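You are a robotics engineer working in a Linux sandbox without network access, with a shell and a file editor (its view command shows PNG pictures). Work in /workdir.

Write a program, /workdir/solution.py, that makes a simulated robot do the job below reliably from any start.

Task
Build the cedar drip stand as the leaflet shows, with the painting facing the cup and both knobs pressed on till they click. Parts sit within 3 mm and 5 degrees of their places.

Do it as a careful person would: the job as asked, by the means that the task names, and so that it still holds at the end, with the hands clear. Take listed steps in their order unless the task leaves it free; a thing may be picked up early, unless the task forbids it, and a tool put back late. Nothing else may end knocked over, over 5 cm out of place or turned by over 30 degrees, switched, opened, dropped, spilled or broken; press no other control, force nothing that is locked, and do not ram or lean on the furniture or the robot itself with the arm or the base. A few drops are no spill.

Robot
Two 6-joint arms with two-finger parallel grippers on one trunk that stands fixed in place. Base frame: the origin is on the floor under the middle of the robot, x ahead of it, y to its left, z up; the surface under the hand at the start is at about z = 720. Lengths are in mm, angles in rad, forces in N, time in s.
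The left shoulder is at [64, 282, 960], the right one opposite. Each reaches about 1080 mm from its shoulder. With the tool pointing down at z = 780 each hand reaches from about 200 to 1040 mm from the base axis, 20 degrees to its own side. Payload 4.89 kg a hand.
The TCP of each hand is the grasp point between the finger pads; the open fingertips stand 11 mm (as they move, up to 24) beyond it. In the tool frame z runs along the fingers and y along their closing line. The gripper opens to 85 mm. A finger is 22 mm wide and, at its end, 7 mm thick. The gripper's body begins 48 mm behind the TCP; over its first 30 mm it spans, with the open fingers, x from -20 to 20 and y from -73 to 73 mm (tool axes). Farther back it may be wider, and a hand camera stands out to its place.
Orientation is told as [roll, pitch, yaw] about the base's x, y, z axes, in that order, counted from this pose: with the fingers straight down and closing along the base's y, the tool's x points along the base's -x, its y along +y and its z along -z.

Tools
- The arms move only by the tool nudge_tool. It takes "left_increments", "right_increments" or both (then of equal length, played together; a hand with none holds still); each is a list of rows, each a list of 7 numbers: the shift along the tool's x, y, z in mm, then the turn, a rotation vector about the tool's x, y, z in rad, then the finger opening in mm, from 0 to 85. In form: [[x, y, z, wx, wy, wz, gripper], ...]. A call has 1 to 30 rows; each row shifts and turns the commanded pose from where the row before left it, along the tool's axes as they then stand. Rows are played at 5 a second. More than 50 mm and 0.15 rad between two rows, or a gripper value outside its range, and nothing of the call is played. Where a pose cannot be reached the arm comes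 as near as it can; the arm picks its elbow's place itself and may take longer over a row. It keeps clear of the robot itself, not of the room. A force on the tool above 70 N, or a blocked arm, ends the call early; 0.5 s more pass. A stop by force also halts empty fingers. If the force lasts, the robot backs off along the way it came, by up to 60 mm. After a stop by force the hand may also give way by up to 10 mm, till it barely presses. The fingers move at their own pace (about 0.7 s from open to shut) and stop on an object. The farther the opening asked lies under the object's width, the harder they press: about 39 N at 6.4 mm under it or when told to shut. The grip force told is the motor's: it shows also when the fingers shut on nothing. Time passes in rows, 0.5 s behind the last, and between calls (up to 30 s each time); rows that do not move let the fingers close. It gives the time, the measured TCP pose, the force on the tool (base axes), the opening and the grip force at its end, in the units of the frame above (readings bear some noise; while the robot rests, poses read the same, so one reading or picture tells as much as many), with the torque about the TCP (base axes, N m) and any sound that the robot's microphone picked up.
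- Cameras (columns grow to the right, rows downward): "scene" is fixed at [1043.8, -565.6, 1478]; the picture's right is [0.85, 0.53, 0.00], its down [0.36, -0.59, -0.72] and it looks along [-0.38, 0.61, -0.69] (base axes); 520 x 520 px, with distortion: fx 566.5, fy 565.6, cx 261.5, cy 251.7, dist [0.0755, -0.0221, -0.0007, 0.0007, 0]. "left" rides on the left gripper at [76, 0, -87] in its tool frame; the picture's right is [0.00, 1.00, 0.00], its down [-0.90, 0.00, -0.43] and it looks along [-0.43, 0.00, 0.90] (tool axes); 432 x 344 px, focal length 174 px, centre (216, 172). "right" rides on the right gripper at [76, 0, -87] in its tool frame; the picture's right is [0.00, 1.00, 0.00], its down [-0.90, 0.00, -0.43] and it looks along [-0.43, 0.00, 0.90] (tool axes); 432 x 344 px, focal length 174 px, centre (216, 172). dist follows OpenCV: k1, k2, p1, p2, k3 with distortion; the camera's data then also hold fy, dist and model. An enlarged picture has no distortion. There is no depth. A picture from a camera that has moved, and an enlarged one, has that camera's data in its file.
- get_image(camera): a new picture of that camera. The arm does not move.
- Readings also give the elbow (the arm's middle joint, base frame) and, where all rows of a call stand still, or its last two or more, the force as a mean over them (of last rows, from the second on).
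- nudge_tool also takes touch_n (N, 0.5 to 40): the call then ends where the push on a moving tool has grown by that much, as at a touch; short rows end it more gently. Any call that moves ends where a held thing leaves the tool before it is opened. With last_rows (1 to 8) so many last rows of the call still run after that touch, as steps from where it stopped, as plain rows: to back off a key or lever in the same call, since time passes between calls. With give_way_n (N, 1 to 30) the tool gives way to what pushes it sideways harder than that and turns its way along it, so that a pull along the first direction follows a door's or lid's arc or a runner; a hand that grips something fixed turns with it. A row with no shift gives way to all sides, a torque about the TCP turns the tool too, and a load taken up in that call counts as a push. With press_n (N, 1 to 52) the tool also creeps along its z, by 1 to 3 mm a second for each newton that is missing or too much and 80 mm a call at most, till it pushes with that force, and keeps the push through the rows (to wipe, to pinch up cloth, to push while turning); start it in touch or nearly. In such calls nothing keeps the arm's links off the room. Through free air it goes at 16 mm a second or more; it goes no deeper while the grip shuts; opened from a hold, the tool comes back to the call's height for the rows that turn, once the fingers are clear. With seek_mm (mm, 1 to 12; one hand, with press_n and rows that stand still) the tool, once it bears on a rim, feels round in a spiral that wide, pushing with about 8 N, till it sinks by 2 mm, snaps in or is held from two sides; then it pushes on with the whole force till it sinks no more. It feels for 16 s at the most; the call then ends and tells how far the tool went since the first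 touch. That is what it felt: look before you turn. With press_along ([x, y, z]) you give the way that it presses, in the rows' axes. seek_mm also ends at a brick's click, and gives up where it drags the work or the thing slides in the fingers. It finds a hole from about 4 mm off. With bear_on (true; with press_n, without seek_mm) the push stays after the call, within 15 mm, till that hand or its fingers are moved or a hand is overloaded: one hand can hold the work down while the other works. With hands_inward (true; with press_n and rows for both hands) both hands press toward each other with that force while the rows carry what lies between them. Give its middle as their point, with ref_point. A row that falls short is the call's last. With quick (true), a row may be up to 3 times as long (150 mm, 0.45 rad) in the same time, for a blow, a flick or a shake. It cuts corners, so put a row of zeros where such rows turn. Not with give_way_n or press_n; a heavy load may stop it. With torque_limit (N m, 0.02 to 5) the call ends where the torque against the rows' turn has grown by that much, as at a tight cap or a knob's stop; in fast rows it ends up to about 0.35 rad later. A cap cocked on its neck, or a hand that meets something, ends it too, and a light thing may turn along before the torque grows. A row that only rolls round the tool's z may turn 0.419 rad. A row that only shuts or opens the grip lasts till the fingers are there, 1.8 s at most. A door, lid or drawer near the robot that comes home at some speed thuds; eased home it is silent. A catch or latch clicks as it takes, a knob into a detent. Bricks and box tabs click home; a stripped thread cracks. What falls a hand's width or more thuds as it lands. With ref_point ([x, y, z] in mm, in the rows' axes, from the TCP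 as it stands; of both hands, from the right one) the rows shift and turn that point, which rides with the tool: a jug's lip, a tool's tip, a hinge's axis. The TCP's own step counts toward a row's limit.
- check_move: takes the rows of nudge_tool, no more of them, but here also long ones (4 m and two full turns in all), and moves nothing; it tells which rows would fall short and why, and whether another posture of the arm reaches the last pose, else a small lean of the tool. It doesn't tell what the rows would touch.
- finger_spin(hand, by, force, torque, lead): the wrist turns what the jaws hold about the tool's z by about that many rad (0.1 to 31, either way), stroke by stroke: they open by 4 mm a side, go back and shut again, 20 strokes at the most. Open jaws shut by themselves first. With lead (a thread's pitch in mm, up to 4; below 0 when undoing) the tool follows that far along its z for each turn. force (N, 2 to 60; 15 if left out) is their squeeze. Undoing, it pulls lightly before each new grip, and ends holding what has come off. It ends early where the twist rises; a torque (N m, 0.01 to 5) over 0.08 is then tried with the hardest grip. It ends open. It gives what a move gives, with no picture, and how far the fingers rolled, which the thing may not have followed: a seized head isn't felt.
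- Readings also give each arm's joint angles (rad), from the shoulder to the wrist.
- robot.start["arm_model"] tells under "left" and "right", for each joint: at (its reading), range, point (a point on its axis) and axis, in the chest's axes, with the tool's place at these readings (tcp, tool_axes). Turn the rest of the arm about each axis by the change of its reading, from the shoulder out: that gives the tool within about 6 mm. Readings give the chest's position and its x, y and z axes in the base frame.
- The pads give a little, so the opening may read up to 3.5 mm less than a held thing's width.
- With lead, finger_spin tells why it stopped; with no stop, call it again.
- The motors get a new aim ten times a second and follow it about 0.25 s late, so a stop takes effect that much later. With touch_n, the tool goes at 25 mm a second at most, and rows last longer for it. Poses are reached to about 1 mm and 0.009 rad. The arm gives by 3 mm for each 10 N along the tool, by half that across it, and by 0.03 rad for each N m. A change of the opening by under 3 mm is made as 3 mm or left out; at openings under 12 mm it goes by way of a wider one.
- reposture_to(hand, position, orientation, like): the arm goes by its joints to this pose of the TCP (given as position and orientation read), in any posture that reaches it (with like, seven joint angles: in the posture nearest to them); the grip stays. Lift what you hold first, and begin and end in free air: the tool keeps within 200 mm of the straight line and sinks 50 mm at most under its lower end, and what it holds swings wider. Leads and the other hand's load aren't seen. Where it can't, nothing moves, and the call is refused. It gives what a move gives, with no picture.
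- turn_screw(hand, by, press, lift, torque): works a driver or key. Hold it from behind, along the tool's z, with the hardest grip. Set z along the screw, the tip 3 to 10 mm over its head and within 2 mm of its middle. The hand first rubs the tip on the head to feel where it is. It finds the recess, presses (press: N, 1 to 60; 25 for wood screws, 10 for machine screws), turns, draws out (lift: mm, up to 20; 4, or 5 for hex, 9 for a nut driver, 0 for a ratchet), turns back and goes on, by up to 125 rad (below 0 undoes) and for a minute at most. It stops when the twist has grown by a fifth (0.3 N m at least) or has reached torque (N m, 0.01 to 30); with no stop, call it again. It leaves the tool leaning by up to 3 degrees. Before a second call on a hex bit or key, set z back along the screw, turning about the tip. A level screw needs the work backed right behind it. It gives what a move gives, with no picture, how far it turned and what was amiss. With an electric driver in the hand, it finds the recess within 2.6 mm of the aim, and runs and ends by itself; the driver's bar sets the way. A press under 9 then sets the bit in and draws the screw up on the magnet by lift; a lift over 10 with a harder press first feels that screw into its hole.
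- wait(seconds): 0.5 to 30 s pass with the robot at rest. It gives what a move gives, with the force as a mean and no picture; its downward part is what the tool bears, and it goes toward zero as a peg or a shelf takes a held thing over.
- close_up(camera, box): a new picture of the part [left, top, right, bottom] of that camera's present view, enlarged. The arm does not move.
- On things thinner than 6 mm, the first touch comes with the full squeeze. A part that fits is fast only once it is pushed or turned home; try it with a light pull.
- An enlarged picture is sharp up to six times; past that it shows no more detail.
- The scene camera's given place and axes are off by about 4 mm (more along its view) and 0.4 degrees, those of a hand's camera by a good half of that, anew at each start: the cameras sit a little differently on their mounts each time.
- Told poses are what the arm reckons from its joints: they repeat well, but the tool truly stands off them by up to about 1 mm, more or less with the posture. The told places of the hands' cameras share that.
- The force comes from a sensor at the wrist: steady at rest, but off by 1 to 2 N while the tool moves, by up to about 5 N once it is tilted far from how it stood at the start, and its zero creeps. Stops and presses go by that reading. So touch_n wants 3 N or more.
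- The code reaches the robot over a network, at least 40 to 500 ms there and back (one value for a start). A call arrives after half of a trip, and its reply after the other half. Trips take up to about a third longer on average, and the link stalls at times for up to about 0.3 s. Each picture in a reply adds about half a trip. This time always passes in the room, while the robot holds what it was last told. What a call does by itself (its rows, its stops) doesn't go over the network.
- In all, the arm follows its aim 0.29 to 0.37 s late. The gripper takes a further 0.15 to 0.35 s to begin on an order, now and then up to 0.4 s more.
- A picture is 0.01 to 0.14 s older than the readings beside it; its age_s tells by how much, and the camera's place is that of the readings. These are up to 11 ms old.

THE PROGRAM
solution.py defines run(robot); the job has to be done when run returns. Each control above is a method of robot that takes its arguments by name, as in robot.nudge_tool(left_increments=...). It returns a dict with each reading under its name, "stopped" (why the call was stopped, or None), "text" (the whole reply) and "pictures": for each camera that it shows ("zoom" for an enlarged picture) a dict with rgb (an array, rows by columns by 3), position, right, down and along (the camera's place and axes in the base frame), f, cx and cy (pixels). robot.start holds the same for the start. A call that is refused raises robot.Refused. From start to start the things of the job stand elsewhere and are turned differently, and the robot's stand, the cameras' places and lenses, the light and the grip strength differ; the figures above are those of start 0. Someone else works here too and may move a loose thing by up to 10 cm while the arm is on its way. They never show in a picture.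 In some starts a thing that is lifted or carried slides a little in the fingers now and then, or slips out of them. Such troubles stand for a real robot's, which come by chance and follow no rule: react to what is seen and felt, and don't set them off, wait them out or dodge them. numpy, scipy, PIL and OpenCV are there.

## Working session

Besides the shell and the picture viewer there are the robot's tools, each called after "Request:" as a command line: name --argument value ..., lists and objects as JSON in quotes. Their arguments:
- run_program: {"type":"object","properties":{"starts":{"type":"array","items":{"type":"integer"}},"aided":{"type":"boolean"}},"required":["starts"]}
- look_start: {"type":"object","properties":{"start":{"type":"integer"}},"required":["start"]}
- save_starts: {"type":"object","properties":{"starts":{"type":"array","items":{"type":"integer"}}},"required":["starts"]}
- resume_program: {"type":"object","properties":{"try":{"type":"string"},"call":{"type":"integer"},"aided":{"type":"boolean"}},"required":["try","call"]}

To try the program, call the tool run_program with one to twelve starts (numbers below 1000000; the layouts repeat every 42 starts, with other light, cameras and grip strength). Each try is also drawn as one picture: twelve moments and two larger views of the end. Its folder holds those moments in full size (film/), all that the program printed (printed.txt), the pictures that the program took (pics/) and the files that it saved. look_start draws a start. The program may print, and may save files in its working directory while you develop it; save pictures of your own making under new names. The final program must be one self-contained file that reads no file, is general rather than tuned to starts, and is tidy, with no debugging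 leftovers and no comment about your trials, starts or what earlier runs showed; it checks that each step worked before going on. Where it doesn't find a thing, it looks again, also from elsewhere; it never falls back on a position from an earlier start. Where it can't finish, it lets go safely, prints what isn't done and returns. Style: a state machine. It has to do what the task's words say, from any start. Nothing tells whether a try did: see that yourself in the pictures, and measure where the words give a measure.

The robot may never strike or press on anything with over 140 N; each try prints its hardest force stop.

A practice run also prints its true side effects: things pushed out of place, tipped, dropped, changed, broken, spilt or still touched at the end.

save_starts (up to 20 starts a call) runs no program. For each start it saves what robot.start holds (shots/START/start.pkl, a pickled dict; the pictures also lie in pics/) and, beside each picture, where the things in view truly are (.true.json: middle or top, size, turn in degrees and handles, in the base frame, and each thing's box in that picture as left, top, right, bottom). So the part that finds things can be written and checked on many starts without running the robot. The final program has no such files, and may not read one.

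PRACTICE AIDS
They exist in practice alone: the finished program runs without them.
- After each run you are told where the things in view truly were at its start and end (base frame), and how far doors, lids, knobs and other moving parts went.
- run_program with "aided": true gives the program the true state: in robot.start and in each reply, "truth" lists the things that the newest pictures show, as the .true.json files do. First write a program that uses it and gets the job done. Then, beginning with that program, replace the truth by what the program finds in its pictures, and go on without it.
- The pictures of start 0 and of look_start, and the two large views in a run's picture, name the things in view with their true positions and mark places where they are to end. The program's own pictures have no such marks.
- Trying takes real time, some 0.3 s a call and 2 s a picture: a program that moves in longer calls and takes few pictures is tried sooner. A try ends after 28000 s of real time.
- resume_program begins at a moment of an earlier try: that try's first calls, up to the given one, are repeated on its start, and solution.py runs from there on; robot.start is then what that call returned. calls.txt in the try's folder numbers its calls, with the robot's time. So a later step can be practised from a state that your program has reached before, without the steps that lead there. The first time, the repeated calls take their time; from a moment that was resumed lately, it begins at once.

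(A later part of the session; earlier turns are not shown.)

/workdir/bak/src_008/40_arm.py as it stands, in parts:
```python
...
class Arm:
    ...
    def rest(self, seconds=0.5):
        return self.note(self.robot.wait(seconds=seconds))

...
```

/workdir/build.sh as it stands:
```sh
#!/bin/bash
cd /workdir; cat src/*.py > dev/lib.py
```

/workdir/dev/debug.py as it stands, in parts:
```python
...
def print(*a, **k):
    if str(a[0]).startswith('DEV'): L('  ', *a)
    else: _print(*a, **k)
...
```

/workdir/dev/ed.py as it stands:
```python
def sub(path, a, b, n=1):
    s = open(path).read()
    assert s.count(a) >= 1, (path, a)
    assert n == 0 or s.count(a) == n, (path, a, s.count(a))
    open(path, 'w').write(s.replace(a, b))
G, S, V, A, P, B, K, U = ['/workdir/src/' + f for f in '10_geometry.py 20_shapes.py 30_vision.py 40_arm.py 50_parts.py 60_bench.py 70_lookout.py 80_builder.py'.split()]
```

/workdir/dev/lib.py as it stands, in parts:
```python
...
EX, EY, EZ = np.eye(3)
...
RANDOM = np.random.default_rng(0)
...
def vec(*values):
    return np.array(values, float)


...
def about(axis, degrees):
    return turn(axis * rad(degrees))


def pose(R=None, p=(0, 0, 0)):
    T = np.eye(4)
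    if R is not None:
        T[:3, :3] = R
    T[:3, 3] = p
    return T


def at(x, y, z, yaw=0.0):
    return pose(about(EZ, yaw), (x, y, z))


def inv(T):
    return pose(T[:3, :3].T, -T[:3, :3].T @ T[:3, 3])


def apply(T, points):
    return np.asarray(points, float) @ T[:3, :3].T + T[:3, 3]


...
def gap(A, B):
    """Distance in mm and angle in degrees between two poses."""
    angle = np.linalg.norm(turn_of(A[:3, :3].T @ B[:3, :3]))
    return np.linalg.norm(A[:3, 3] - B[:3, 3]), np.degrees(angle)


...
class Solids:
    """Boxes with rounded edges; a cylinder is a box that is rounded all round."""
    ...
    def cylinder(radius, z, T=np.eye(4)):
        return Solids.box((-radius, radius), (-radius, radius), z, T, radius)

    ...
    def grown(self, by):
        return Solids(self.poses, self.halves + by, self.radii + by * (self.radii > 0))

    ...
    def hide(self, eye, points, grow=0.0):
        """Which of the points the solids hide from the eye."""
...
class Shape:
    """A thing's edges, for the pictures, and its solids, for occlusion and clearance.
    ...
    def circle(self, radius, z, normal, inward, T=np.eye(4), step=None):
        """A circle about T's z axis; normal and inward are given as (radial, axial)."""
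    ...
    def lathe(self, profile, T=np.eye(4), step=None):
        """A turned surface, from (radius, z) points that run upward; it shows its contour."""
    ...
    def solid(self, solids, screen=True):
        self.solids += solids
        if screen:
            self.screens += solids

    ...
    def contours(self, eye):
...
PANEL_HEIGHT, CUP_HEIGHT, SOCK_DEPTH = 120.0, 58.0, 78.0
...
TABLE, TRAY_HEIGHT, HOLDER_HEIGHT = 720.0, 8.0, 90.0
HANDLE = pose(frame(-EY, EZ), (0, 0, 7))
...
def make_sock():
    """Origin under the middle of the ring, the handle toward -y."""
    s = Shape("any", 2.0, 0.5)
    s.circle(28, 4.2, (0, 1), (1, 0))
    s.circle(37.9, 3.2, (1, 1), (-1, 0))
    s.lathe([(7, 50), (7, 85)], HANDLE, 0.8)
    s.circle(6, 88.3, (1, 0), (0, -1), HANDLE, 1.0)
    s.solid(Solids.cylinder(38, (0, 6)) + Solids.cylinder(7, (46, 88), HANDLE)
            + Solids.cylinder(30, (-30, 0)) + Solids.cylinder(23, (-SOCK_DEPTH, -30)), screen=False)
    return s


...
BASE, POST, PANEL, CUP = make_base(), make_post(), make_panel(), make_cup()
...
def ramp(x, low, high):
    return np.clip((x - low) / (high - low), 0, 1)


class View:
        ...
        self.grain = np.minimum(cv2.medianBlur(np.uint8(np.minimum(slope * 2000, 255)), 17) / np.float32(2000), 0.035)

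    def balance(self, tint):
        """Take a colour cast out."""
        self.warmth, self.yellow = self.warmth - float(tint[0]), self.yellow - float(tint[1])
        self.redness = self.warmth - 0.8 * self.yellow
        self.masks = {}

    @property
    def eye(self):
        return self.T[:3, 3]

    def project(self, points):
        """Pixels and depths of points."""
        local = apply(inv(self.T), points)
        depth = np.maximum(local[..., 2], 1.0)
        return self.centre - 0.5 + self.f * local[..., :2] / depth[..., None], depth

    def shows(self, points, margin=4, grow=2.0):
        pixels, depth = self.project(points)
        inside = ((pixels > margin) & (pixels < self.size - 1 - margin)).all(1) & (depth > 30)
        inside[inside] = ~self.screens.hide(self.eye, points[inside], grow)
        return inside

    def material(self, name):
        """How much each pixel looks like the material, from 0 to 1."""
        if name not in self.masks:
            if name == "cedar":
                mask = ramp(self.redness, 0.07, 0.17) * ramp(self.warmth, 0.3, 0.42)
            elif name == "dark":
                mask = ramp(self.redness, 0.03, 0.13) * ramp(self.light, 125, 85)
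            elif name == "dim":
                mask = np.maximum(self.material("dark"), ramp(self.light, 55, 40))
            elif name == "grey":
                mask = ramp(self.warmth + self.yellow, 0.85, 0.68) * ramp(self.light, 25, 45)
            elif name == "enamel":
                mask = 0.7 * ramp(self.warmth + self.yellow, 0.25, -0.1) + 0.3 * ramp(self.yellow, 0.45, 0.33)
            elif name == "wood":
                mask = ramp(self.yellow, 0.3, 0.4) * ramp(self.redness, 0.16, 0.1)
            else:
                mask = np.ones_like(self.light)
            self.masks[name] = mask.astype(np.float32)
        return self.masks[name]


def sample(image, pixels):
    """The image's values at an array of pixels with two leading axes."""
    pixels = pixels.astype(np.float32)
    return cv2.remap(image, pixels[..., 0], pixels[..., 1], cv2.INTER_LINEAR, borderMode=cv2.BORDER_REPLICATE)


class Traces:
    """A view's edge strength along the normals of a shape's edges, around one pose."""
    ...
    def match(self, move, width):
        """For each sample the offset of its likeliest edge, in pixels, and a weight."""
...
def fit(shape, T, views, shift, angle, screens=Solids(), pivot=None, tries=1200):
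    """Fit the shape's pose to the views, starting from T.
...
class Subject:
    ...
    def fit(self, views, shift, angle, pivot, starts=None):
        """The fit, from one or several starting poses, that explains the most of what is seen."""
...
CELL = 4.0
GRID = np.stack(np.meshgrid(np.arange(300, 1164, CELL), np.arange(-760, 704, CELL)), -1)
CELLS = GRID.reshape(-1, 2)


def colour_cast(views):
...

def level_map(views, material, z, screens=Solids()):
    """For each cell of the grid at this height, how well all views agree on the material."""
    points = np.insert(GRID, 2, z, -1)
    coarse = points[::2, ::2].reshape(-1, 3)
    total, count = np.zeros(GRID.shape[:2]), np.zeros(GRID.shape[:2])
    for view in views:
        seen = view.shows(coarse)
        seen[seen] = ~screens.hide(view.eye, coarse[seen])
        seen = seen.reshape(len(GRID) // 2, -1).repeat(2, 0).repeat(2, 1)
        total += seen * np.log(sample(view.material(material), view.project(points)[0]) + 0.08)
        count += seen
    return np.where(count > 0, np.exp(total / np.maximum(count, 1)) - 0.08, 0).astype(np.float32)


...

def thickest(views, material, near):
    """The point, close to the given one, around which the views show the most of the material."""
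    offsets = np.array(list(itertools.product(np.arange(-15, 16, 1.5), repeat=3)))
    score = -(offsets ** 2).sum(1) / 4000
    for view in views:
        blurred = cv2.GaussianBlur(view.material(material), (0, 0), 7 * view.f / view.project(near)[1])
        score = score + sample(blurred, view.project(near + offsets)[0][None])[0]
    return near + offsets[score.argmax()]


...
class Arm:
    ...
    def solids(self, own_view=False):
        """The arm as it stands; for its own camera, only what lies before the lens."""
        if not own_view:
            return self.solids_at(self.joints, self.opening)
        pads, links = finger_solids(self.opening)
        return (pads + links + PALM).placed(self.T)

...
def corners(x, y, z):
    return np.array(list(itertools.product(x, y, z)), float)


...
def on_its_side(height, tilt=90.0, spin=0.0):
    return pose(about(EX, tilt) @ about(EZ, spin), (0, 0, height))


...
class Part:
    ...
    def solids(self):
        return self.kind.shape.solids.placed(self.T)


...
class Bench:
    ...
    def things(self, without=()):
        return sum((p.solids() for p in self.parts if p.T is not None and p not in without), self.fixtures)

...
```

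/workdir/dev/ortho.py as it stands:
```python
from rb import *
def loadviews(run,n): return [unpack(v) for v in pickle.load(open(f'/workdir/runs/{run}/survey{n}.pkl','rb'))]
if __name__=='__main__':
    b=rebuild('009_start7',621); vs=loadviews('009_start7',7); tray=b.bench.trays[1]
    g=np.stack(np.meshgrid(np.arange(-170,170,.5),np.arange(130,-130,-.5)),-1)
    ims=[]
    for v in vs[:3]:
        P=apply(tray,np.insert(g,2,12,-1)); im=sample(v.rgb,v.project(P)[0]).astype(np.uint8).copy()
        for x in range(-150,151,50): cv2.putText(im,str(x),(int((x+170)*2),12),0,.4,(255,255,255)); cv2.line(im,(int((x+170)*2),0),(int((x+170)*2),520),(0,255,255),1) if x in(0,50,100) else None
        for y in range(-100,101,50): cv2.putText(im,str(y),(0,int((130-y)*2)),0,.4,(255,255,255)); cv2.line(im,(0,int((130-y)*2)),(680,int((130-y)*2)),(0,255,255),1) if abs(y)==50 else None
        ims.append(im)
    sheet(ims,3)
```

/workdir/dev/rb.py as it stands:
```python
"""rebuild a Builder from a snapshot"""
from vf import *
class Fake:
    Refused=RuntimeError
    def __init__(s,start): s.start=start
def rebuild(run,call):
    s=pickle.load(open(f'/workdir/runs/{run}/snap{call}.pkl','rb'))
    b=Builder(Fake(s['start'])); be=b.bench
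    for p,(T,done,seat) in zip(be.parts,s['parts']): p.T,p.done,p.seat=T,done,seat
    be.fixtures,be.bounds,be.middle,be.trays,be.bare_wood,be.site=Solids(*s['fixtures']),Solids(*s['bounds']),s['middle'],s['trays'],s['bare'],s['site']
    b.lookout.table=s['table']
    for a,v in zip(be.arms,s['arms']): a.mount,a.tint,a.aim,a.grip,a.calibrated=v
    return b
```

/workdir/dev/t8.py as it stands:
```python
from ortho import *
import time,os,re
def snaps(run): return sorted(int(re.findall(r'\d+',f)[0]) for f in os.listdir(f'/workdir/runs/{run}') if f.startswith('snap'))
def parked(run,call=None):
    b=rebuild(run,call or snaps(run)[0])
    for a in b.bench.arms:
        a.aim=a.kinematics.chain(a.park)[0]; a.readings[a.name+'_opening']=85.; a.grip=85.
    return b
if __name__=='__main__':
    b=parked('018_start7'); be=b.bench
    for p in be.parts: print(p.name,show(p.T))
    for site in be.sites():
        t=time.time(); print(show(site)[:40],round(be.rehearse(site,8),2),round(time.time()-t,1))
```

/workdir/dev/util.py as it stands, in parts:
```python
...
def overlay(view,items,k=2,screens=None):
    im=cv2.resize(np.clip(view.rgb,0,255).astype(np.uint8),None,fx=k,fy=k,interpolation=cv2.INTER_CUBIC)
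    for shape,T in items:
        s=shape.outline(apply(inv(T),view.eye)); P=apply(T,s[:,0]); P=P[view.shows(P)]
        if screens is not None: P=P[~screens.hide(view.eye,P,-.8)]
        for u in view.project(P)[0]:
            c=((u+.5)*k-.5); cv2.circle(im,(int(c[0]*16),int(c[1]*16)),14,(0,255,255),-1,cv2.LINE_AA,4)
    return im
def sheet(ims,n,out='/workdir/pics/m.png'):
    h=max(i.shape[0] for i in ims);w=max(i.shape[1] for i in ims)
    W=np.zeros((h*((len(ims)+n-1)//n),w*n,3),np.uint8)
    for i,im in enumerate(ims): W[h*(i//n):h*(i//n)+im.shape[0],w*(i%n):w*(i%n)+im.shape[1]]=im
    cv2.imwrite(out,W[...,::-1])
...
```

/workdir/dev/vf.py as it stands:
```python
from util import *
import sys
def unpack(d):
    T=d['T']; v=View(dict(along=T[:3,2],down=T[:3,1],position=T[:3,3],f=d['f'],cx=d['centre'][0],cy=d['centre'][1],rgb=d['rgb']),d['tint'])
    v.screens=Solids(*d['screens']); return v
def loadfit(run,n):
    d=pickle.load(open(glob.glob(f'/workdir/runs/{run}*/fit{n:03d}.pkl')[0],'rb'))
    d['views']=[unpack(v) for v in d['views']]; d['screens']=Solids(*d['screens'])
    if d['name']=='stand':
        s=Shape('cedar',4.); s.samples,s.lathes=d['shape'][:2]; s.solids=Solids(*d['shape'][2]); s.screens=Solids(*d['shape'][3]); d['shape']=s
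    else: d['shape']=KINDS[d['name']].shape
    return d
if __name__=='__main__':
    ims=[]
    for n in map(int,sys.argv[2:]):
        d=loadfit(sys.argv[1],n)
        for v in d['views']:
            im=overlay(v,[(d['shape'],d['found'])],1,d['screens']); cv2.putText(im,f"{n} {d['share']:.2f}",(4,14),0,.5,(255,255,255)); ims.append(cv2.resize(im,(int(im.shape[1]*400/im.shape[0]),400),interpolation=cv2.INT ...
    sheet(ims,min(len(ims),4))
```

```bash
cd /workdir/dev && ls ../runs/018_start13 | grep survey | tr '\n' ' '; python - <<'E'
from ortho import *
vs=loadviews('018_start13',4)
ims=[v.rgb.astype(np.uint8) for v in vs]
for v in vs[3:]:
    for p in ((617,-257,743),(750,-400,728),(900,-100,720)):
        u=v.project(vec(*p))[0].round().astype(int)
        if 2<u[0]<430 and 2<u[1]<340: print(p,v.rgb[u[1],u[0]],[round(float(m[u[1],u[0]]),2) for m in (v.light,v.warmth,v.yellow,v.redness)])
sheet(ims,3)
E
```

```text
survey1.pkl survey10.pkl survey2.pkl survey3.pkl survey4.pkl survey5.pkl survey6.pkl survey7.pkl survey8.pkl survey9.pkl (617, -257, 743) [223. 167. 106.] [162.89, 0.29, 0.42, -0.05]
(750, -400, 728) [111.  80.  45.] [93.49, 0.29, 0.42, -0.05]
(900, -100, 720) [36. 24. 16.] [24.73, 0.33, 0.28, 0.1]
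(617, -257, 743) [201. 147.  85.] [146.45, 0.3, 0.47, -0.08]
(750, -400, 728) [117.  80.  46.] [85.98, 0.35, 0.43, 0.0]
(900, -100, 720) [153.  97.  53.] [100.94, 0.44, 0.52, 0.02]
(617, -257, 743) [151.  84.  50.] [89.24, 0.59, 0.48, 0.21]
(750, -400, 728) [152. 110.  66.] [119.85, 0.29, 0.4, -0.03]
(900, -100, 720) [159.  98.  52.] [103.67, 0.46, 0.54, 0.02]
```

View /workdir/pics/m.png

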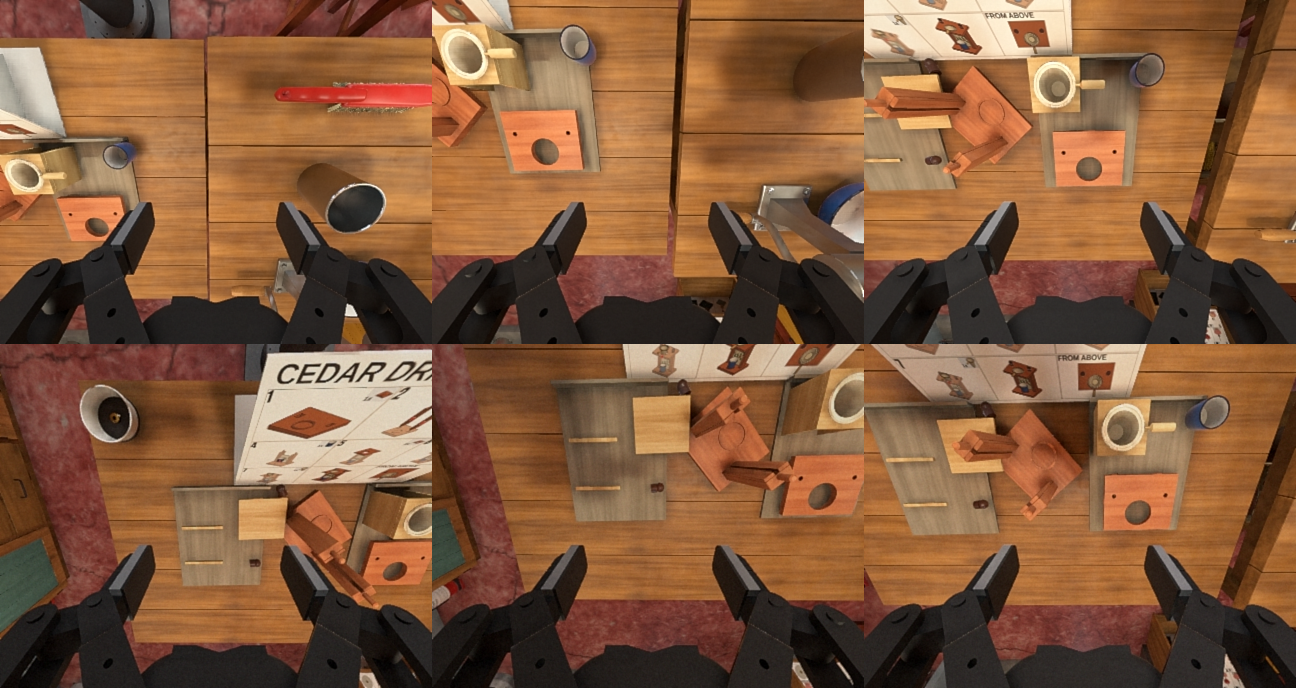

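```bash
cd /workdir/dev && grep -n "fit#.* sock\|== .*sock" ../runs/018_start6/log.txt | cut -c1-110 | head -24
```

```text
556:== locate [sock] call 347 cpu 194
560:   fit#192 sock views 2 share 0.73 n 579 moved [-1.17 -1.85 -0.99] [-1.31  0.82 -0.15] 1.9s
562:== choose_way [sock] call 352 cpu 197
564:== grasp [sock] call 352 cpu 197
567:   fit#193 sock views 1 share 0.95 n 311 moved [-0.23 -0.04 -0.31] [0.05 0.08 0.04] 0.1s
571:   fit#194 sock views 1 share 0.83 n 222 moved [ 0.03 -0.63  0.86] [ 0.84  0.35 -0.14] 0.0s
572:   fit#195 sock views 1 share 0.84 n 222 moved [ 0.08 -0.87  0.48] [ 1.22  0.37 -0.13] 0.2s
573:== carry [sock] call 359 cpu 198
575:== align [sock] call 360 cpu 198
587:   fit#205 sock views 2 share 0.66 n 357 moved [-1.72 -0.42 -1.23] [-0.37 -1.86 -0.86] 0.1s
588:   fit#206 sock views 2 share 0.70 n 356 moved [-3.47 -1.18 -2.55] [ 0.88 -2.61 -2.22] 0.4s
601:   fit#216 sock views 2 share 0.72 n 359 moved [ 0.17  0.5  -0.38] [0.54 0.21 0.13] 0.1s
602:== insert [sock] call 371 cpu 203
611:== release [sock] call 378 cpu 203
614:== check [sock] call 380 cpu 203
617:   fit#219 sock views 2 share 0.82 n 589 moved [ 1.38  0.74 -0.74] [ 0.19 -0.05  1.64] 0.1s
626:== next_step [sock] call 382 cpu 205
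639:   fit#236 sock views 2 share 0.55 n 502 moved [ 1.08  0.18 -0.42] [-0.43  0.15  0.06] 0.1s
656:   fit#249 sock views 2 share 0.00 n 0 moved [-0.  0.  0.] [0. 0. 0.] 0.0s
674:   fit#262 sock views 2 share 0.65 n 141 moved [ 0.5   0.73 -0.81] [-0.05  0.09 -0.02] 0.0s
675:   fit#263 sock views 2 share 0.72 n 501 moved [ 0.64  1.03 -0.71] [-0.59  0.56  1.68] 0.1s
```

```bash
cd /workdir/dev && python vf.py 018_start6 192 194 206 216 219
```

```text
(no output)
```

View /workdir/pics/m.png

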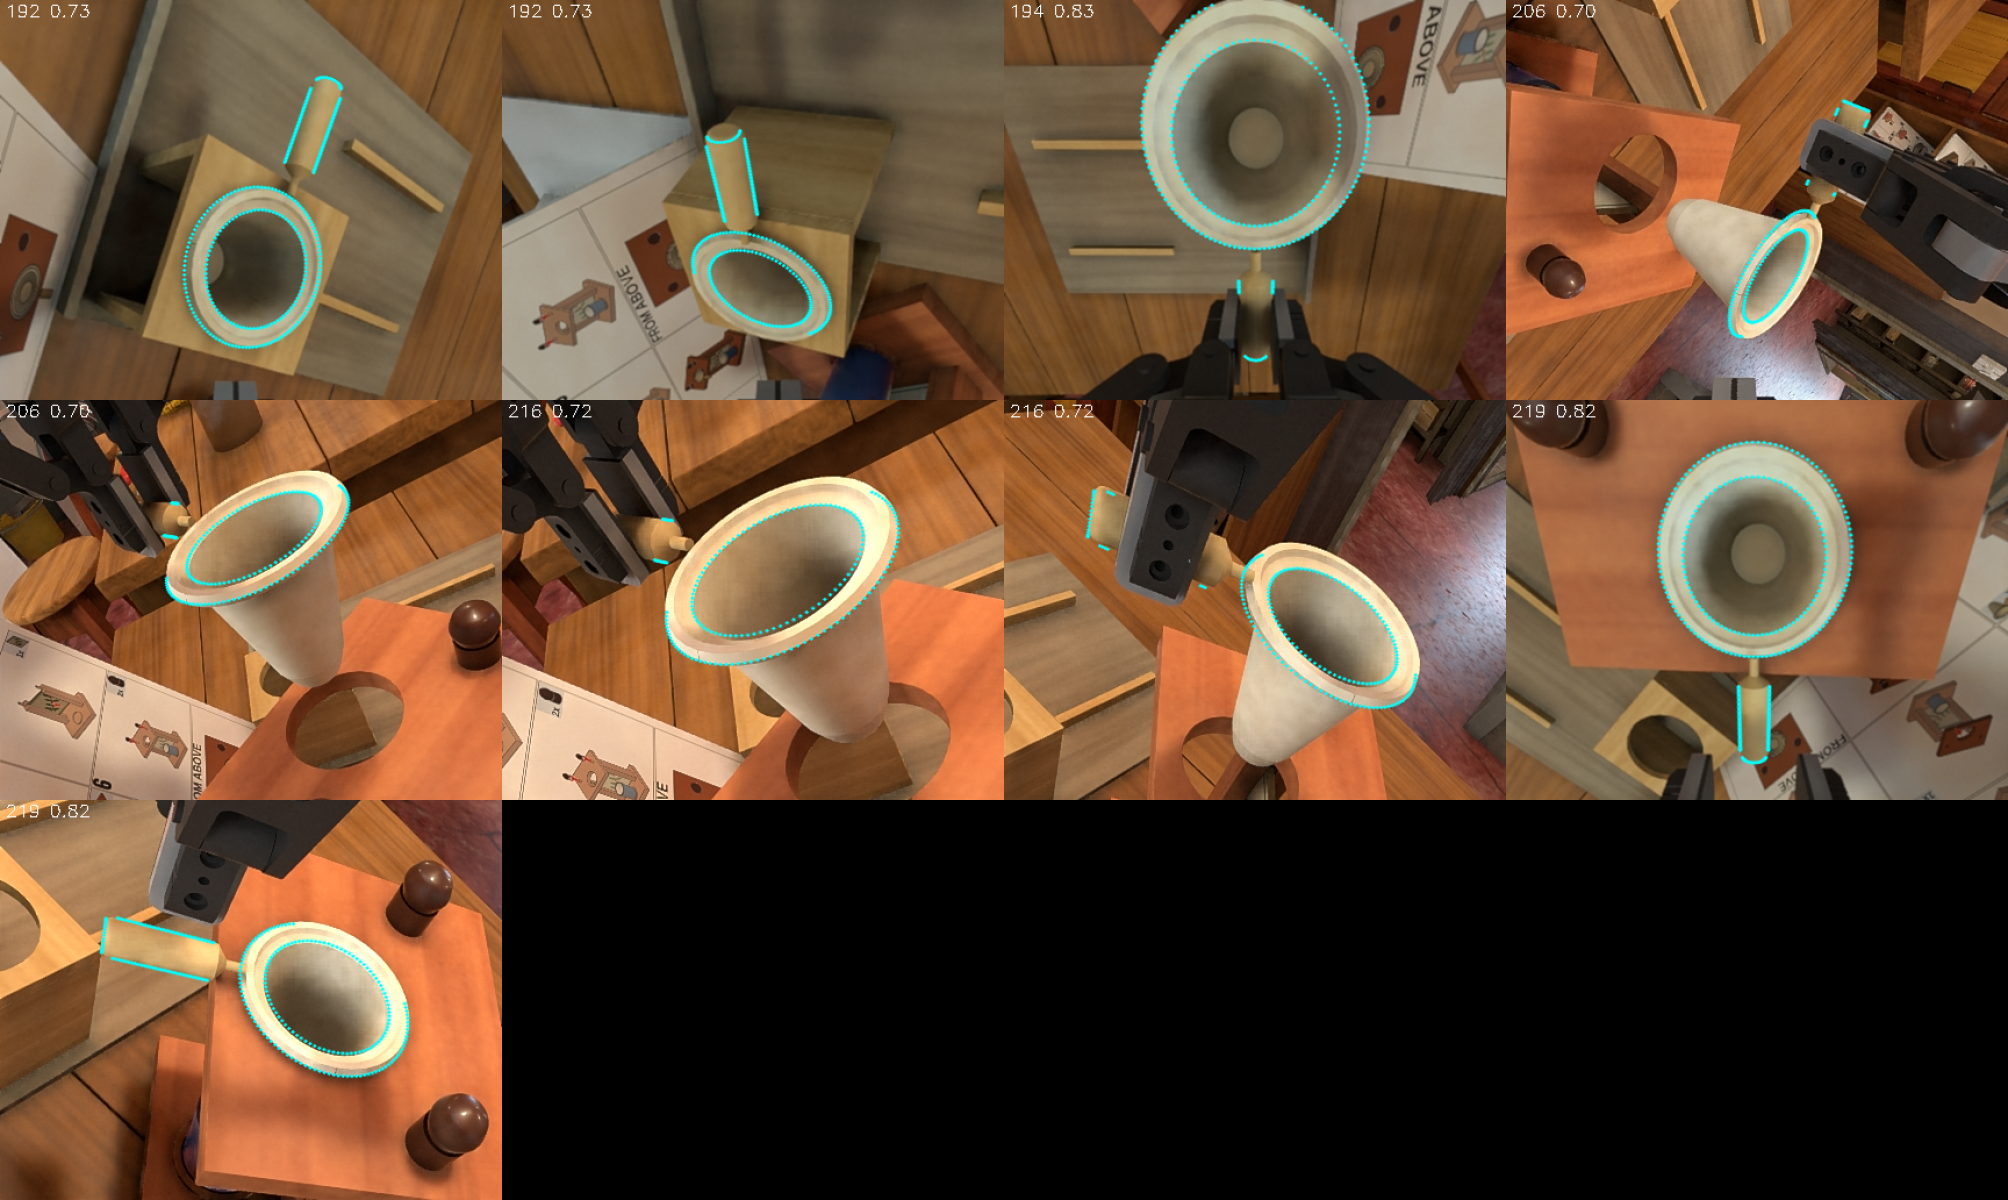

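```bash
cd /workdir/dev && cat > bag.py <<'E'
from vf import *
ims=[]
for n in (206,216):
    d=loadfit('018_start6',n); T=d['found']
    for v in d['views']:
        e=apply(inv(T),v.eye); a=np.arctan2(e[1],e[0]); side=vec(-np.sin(a),np.cos(a),0)
        # rectify on the plane through the axis, facing the eye
        g=np.stack(np.meshgrid(np.arange(-50,50,.25),np.arange(20,-100,-.25)),-1)
        P=g[...,:1]*side+g[...,1:]*EZ
        im=sample(v.rgb,v.project(apply(T,P))[0]).astype(np.uint8).copy()
        s=Shape('any',2.); s.lathe(PROFILE:=[(9,-78),(15,-70),(20,-50),(30,-4)])
        for p in np.concatenate(s.contours(e))[:,0]:
            t=-(e@vec(np.cos(a),np.sin(a),0))/((p-e)@vec(np.cos(a),np.sin(a),0)); q=e+t*(p-e)
            cv2.circle(im,(int((q@side+50)*4),int((20-q[2])*4)),1,(0,255,255),-1)
        ims.append(im); print(e)
sheet(ims,4)
E
python bag.py
```

```text
[207.83 -85.27  91.37]
[102.   166.41  91.63]
[104.21 161.92 124.  ]
[168.05 -84.88 106.72]
```

View /workdir/pics/m.png

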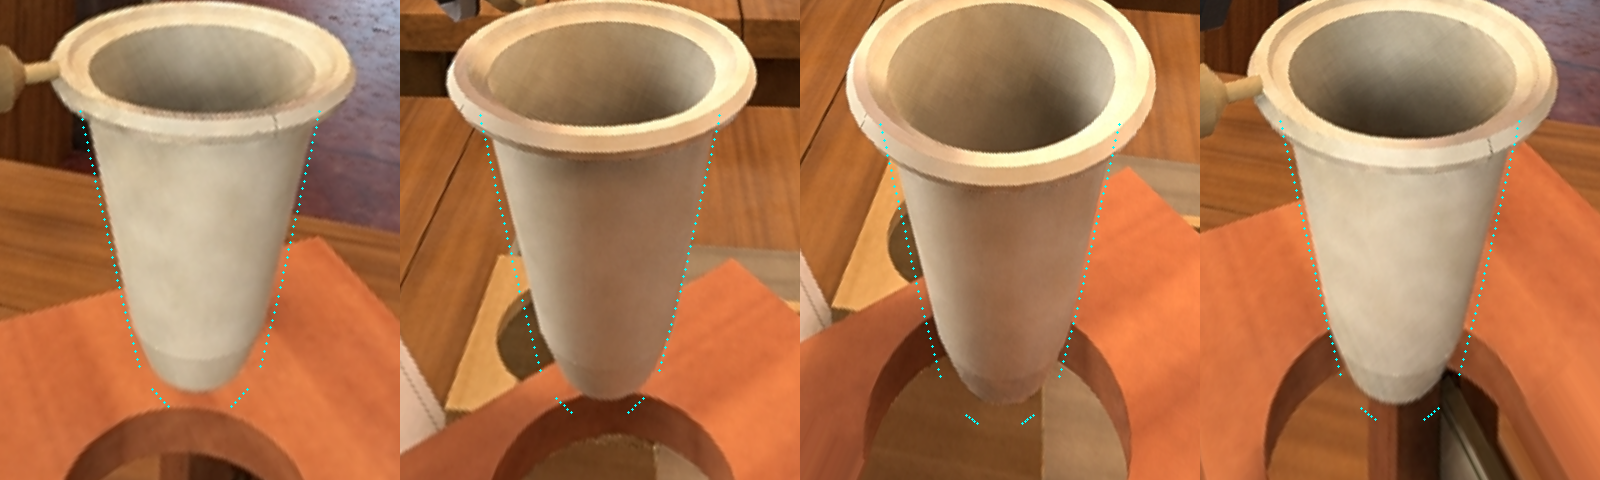

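```bash
cd /workdir/dev && cat > bag2.py <<'E'
from vf import *
D=[loadfit('018_start6',n) for n in (206,216)]
for z in range(-10,-76,-5):
    out=[]
    for d in D:
        for v in d['views']:
            r=np.interp(z,(-72,-63,-48,-4),(9,14,19,28.5)); s=Shape('any',.4); s.lathe([(np.interp(z-2,(-80,-72,-63,-48,-4),(3,9,14,19,28.5)),z-2),(np.interp(z+2,(-72,-63,-48,-4),(9,14,19,28.5)),z+2)])
            t=Traces(s,d['found'],v,4,np.zeros(3),Solids())
            if t.count:
                o,w=t.match(np.zeros(6),1.5); k=w>.1
                if k.any(): out.append(r-np.mean((o/t.scale)[k]))
    print(z,np.round(out,1))
E
python bag2.py
```

```text
-10 [27.7 27.7 26.9 28.2]
-15 [26.6 26.6 26.2 26.3]
-20 [25.4 25.4 25.3 25.1]
-25 [24.2 24.3 24.1 24. ]
-30 [23.1 23.3 23.  22.9]
-35 [22.  22.2 21.9 21.8]
-40 [20.7 20.8 20.8 20.7]
-45 [19.6 19.9 19.6 19.6]
-50 [18.5 18.8 18.6 18.5]
-55 [17.4 17.1 17.6 17.4]
-60 [15.6 15.7 15.8 15.9]
-65 [13.4 13.1 13.3 13.9]
-70 [10.5 10.7 10.8 11.1]
-75 [7.4 8.4 8.2]
```

```bash
cd /workdir/dev && python - <<'E'
from util import *
from scipy.spatial import ConvexHull
a=np.linspace(0,2*np.pi,120,endpoint=False); ring=lambda r,z:np.column_stack([r*np.cos(a),r*np.sin(a),0*a+z])
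P=np.vstack([ring(38.8,3),ring(37,0),ring(36,6),ring(8,-77),ring(13.4,-66),ring(17.4,-55),apply(HANDLE,ring(7,87))])
H=ConvexHull(P); area={}
for s,e in zip(H.simplices,H.equations):
    k=tuple(e.round(2)); A=np.linalg.norm(np.cross(P[s[1]]-P[s[0]],P[s[2]]-P[s[0]]))/2; area[k]=area.get(k,0)+A
for k,A in sorted(area.items(),key=lambda x:-x[1])[:5]: print(k,A)
E
```

```text
(np.float64(-0.87), np.float64(-0.36), np.float64(-0.35), np.float64(-35.36)) 2925.485505407673
(np.float64(0.87), np.float64(-0.36), np.float64(-0.35), np.float64(-35.36)) 2925.4855054076716
(np.float64(-0.78), np.float64(-0.44), np.float64(-0.44), np.float64(-41.11)) 443.1135287654846
(np.float64(0.78), np.float64(-0.44), np.float64(-0.44), np.float64(-41.11)) 443.1135287654845
(np.float64(-0.0), np.float64(0.06), np.float64(1.0), np.float64(-8.32)) 232.23360325627215
```

```bash
cd /workdir/dev && python - <<'E'
from ed import *
sub(S,'''    s.circle(37.9, 3.2, (1, 1), (-1, 0))
''','''    s.circle(37.9, 3.2, (1, 1), (-1, 0))
    s.circle(37.9, 1.5, (0.2, -1), (-1, 0))
    s.lathe([(8, -75), (13.4, -65), (17.4, -55), (29, -4)], step=3.0)
''')
sub(S,'''    s.solid(Solids.cylinder(38, (0, 6)) + Solids.cylinder(7, (46, 88), HANDLE)
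            + Solids.cylinder(30, (-30, 0)) + Solids.cylinder(23, (-SOCK_DEPTH, -30)), screen=False)
''','''    s.solid(Solids.cylinder(38, (0, 6)) + Solids.cylinder(7, (46, 88), HANDLE) + Solids.cylinder(28, (-26, 0))
            + Solids.cylinder(22, (-52, -26)) + Solids.cylinder(15, (-SOCK_DEPTH, -52)), screen=False)
    s.screens += Solids.cylinder(37, (1, 4.2)) + Solids.cylinder(23, (-28, 1)) + Solids.cylinder(17, (-55, -28))
''')
sub(V,'''            elif name == "wood":
''','''            elif name == "pale":
                mask = ramp(self.light / self.daylight, 0.95, 1.3) * ramp(self.warmth, 0.42, 0.36)
                mask = np.maximum(mask, ramp(self.warmth, 0.24, 0.17) * ramp(self.light / self.daylight, 0.3, 0.6))
            elif name == "wood":
''')
sub(V,'''    def material(self, name):
''','''    @property
    def daylight(self):
        """How bright the bare wood is."""
        return np.percentile(self.light[self.material("wood") > 0.3], 60)

    def material(self, name):
''')
sub(V,'''def level_map(views, material, z, screens=Solids()):
    """For each cell of the grid at this height, how well all views agree on the material."""
''','''def level_map(views, material, z, screens=Solids(), backdrop=Solids()):
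    """For each cell of the grid at this height, how well all views agree on the material.

    A view has no say where the cell is behind the screens or in front of the backdrop.
    """
''')
sub(V,'''        seen[seen] = ~screens.hide(view.eye, coarse[seen])
''','''        seen[seen] = ~screens.hide(view.eye, coarse[seen])
        below = view.eye + (coarse[seen] - view.eye) * (view.eye[2] - TABLE - 10) / (view.eye[2] - z)
        seen[seen] = ~backdrop.hide(view.eye, below, 3.0)
''')
sub(V,'''def thickest(''','''def fillings(space, points, rests, count):
    """The best (score, pose) at which the points fill a stack of level maps, turned any way."""
    def score(R, p):
        placed = points @ R.as_matrix().transpose(0, 2, 1) + p[:, None]
        index = ((placed - (*GRID[0, 0], LEVELS[0])) / (CELL, CELL, LEVELS[1] - LEVELS[0]))[..., ::-1]
        lowest = placed[..., 2].min(1) - LEVELS[0]
        filled = ndimage.map_coordinates(space, index.T, order=1, mode="nearest").mean(0)
        return filled - 0.001 * lowest.clip(0) + 0.05 * lowest.clip(None, 0)

    chances = ndimage.uniform_filter(space, (3, 11, 11)).clip(0).ravel() ** 2 + 1e-9
    k, i, j = np.unravel_index(RANDOM.choice(len(chances), 8000, p=chances / chances.sum()), space.shape)
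    lying = [about(EZ, yaw) @ rest[:3, :3] for yaw in range(0, 360, 10) for rest in rests]
    R = Rotation.from_matrix(np.vstack([RANDOM.choice(lying, 4000), Rotation.random(4000, RANDOM).as_matrix()]))
    p = np.column_stack([GRID[i, j], LEVELS[k]])
    best = np.argsort(-score(R, p))[:120]
    for reach in np.geomspace(20, 2, 14):
        moves = RANDOM.normal(size=(len(best), 25, 6)) * np.linspace(0, reach, 25)[:, None]
        moves, parents = moves.reshape(-1, 6), best.repeat(25)
        R, p = Rotation.from_rotvec(moves[:, 3:] / 50) * R[parents], p[parents] + moves[:, :3]
        scores = score(R, p)
        best = scores.reshape(-1, 25).argmax(1) + np.arange(0, len(scores), 25)
    found = []
    for n in best[np.argsort(-scores[best])]:
        if scores[n] > 0.15 and all(gap(pose(R[n].as_matrix(), p[n]), T)[0] > 8 for _, T in found):
            found.append((scores[n], pose(R[n].as_matrix(), p[n])))
    return found[:count]


def thickest(''')
sub(V,'''CELLS = GRID.reshape(-1, 2)
''','''CELLS = GRID.reshape(-1, 2)
LEVELS = TABLE + np.arange(2.0, 240, 12)
''')
E
cd .. && ./build.sh && cd dev && cat > h1.py <<'E'
from t8 import *
b=parked('018_start13',snaps('018_start13')[-1]); be=b.bench; vs=loadviews('018_start13',4)
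part=be.parts[3]; part.T=None; kind=part.kind
print([ (p.name,p.done,p.T is not None) for p in be.parts])
others=be.things([part]); alike=be.fixtures+be.parts[8].solids()
t=time.time(); space=np.array([level_map(vs,'pale',z,others.grown(-2),alike)*b.lookout.table for z in LEVELS]); print(time.time()-t)
pts=corners(np.linspace(-50,50,7),(0,),np.linspace(-55,55,7))
t=time.time(); f=fillings(space,pts,[on_its_side(3)],10); print(time.time()-t)
items=[]
for s,T in f:
    T=T@at(0,0,-60); q=fit(PANEL,T,vs,8.,6.,others,kind.middle); print(round(s,2),apply(T,kind.middle),T[:3,1],round(q.share,2),q.count,apply(q.T,kind.middle),q.T[:3,1]); items.append(q.T)
ims=[overlay(v,[(PANEL,items[0])],1) for v in vs[3:]]+[np.uint8(255*np.dstack([v.material('pale')]*3)) for v in vs[3:]]
sheet(ims,3)
E
python h1.py
```

```text
[('base', True, True), ('first post', True, True), ('second post', True, True), ('panel', False, False), ('cup', False, True), ('top board', False, True), ('first knob', False, True), ('second knob', False, True), ('sock', False, True)]
15.592501640319824
0.5899906158447266
0.98 [ 612.74 -232.54  792.76] [ 0.38 -0.9  -0.2 ] 0.35 1006 [ 612.21 -224.11  796.35] [ 0.25 -0.93 -0.28]
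0.97 [ 610.35 -236.56  806.33] [ 0.39 -0.9  -0.21] 0.35 1012 [ 611.87 -225.71  805.34] [ 0.27 -0.94 -0.2 ]
0.97 [ 618.97 -232.09  801.98] [-0.4   0.89  0.2 ] 0.42 781 [ 612.61 -225.27  796.92] [-0.29  0.92  0.25]
0.96 [ 610.92 -230.38  783.34] [-0.36  0.91  0.2 ] 0.42 764 [ 609.72 -224.39  782.01] [-0.31  0.93  0.18]
0.95 [ 619.02 -236.7   822.  ] [ 0.38 -0.9  -0.2 ] 0.29 910 [ 612.9  -235.19  821.29] [ 0.38 -0.91 -0.18]
0.95 [ 614.34 -237.81  815.54] [-0.37  0.9   0.22] 0.34 1037 [ 613.73 -229.49  815.73] [-0.4   0.91  0.13]
0.95 [ 603.43 -240.14  809.2 ] [-0.32  0.93  0.17] 0.24 1113 [ 599.43 -226.52  817.73] [-0.31  0.94  0.1 ]
0.93 [ 605.77 -243.4   824.25] [ 0.36 -0.91 -0.19] 0.2 872 [ 597.59 -240.74  825.87] [ 0.38 -0.92 -0.09]
0.93 [ 603.62 -239.05  797.83] [-0.39  0.89  0.24] 0.2 575 [ 599.4  -228.75  790.42] [-0.39  0.88  0.26]
0.91 [ 613.34 -242.45  836.98] [-0.41  0.89  0.19] 0.31 746 [ 611.52 -234.87  839.15] [-0.39  0.9   0.17]
```

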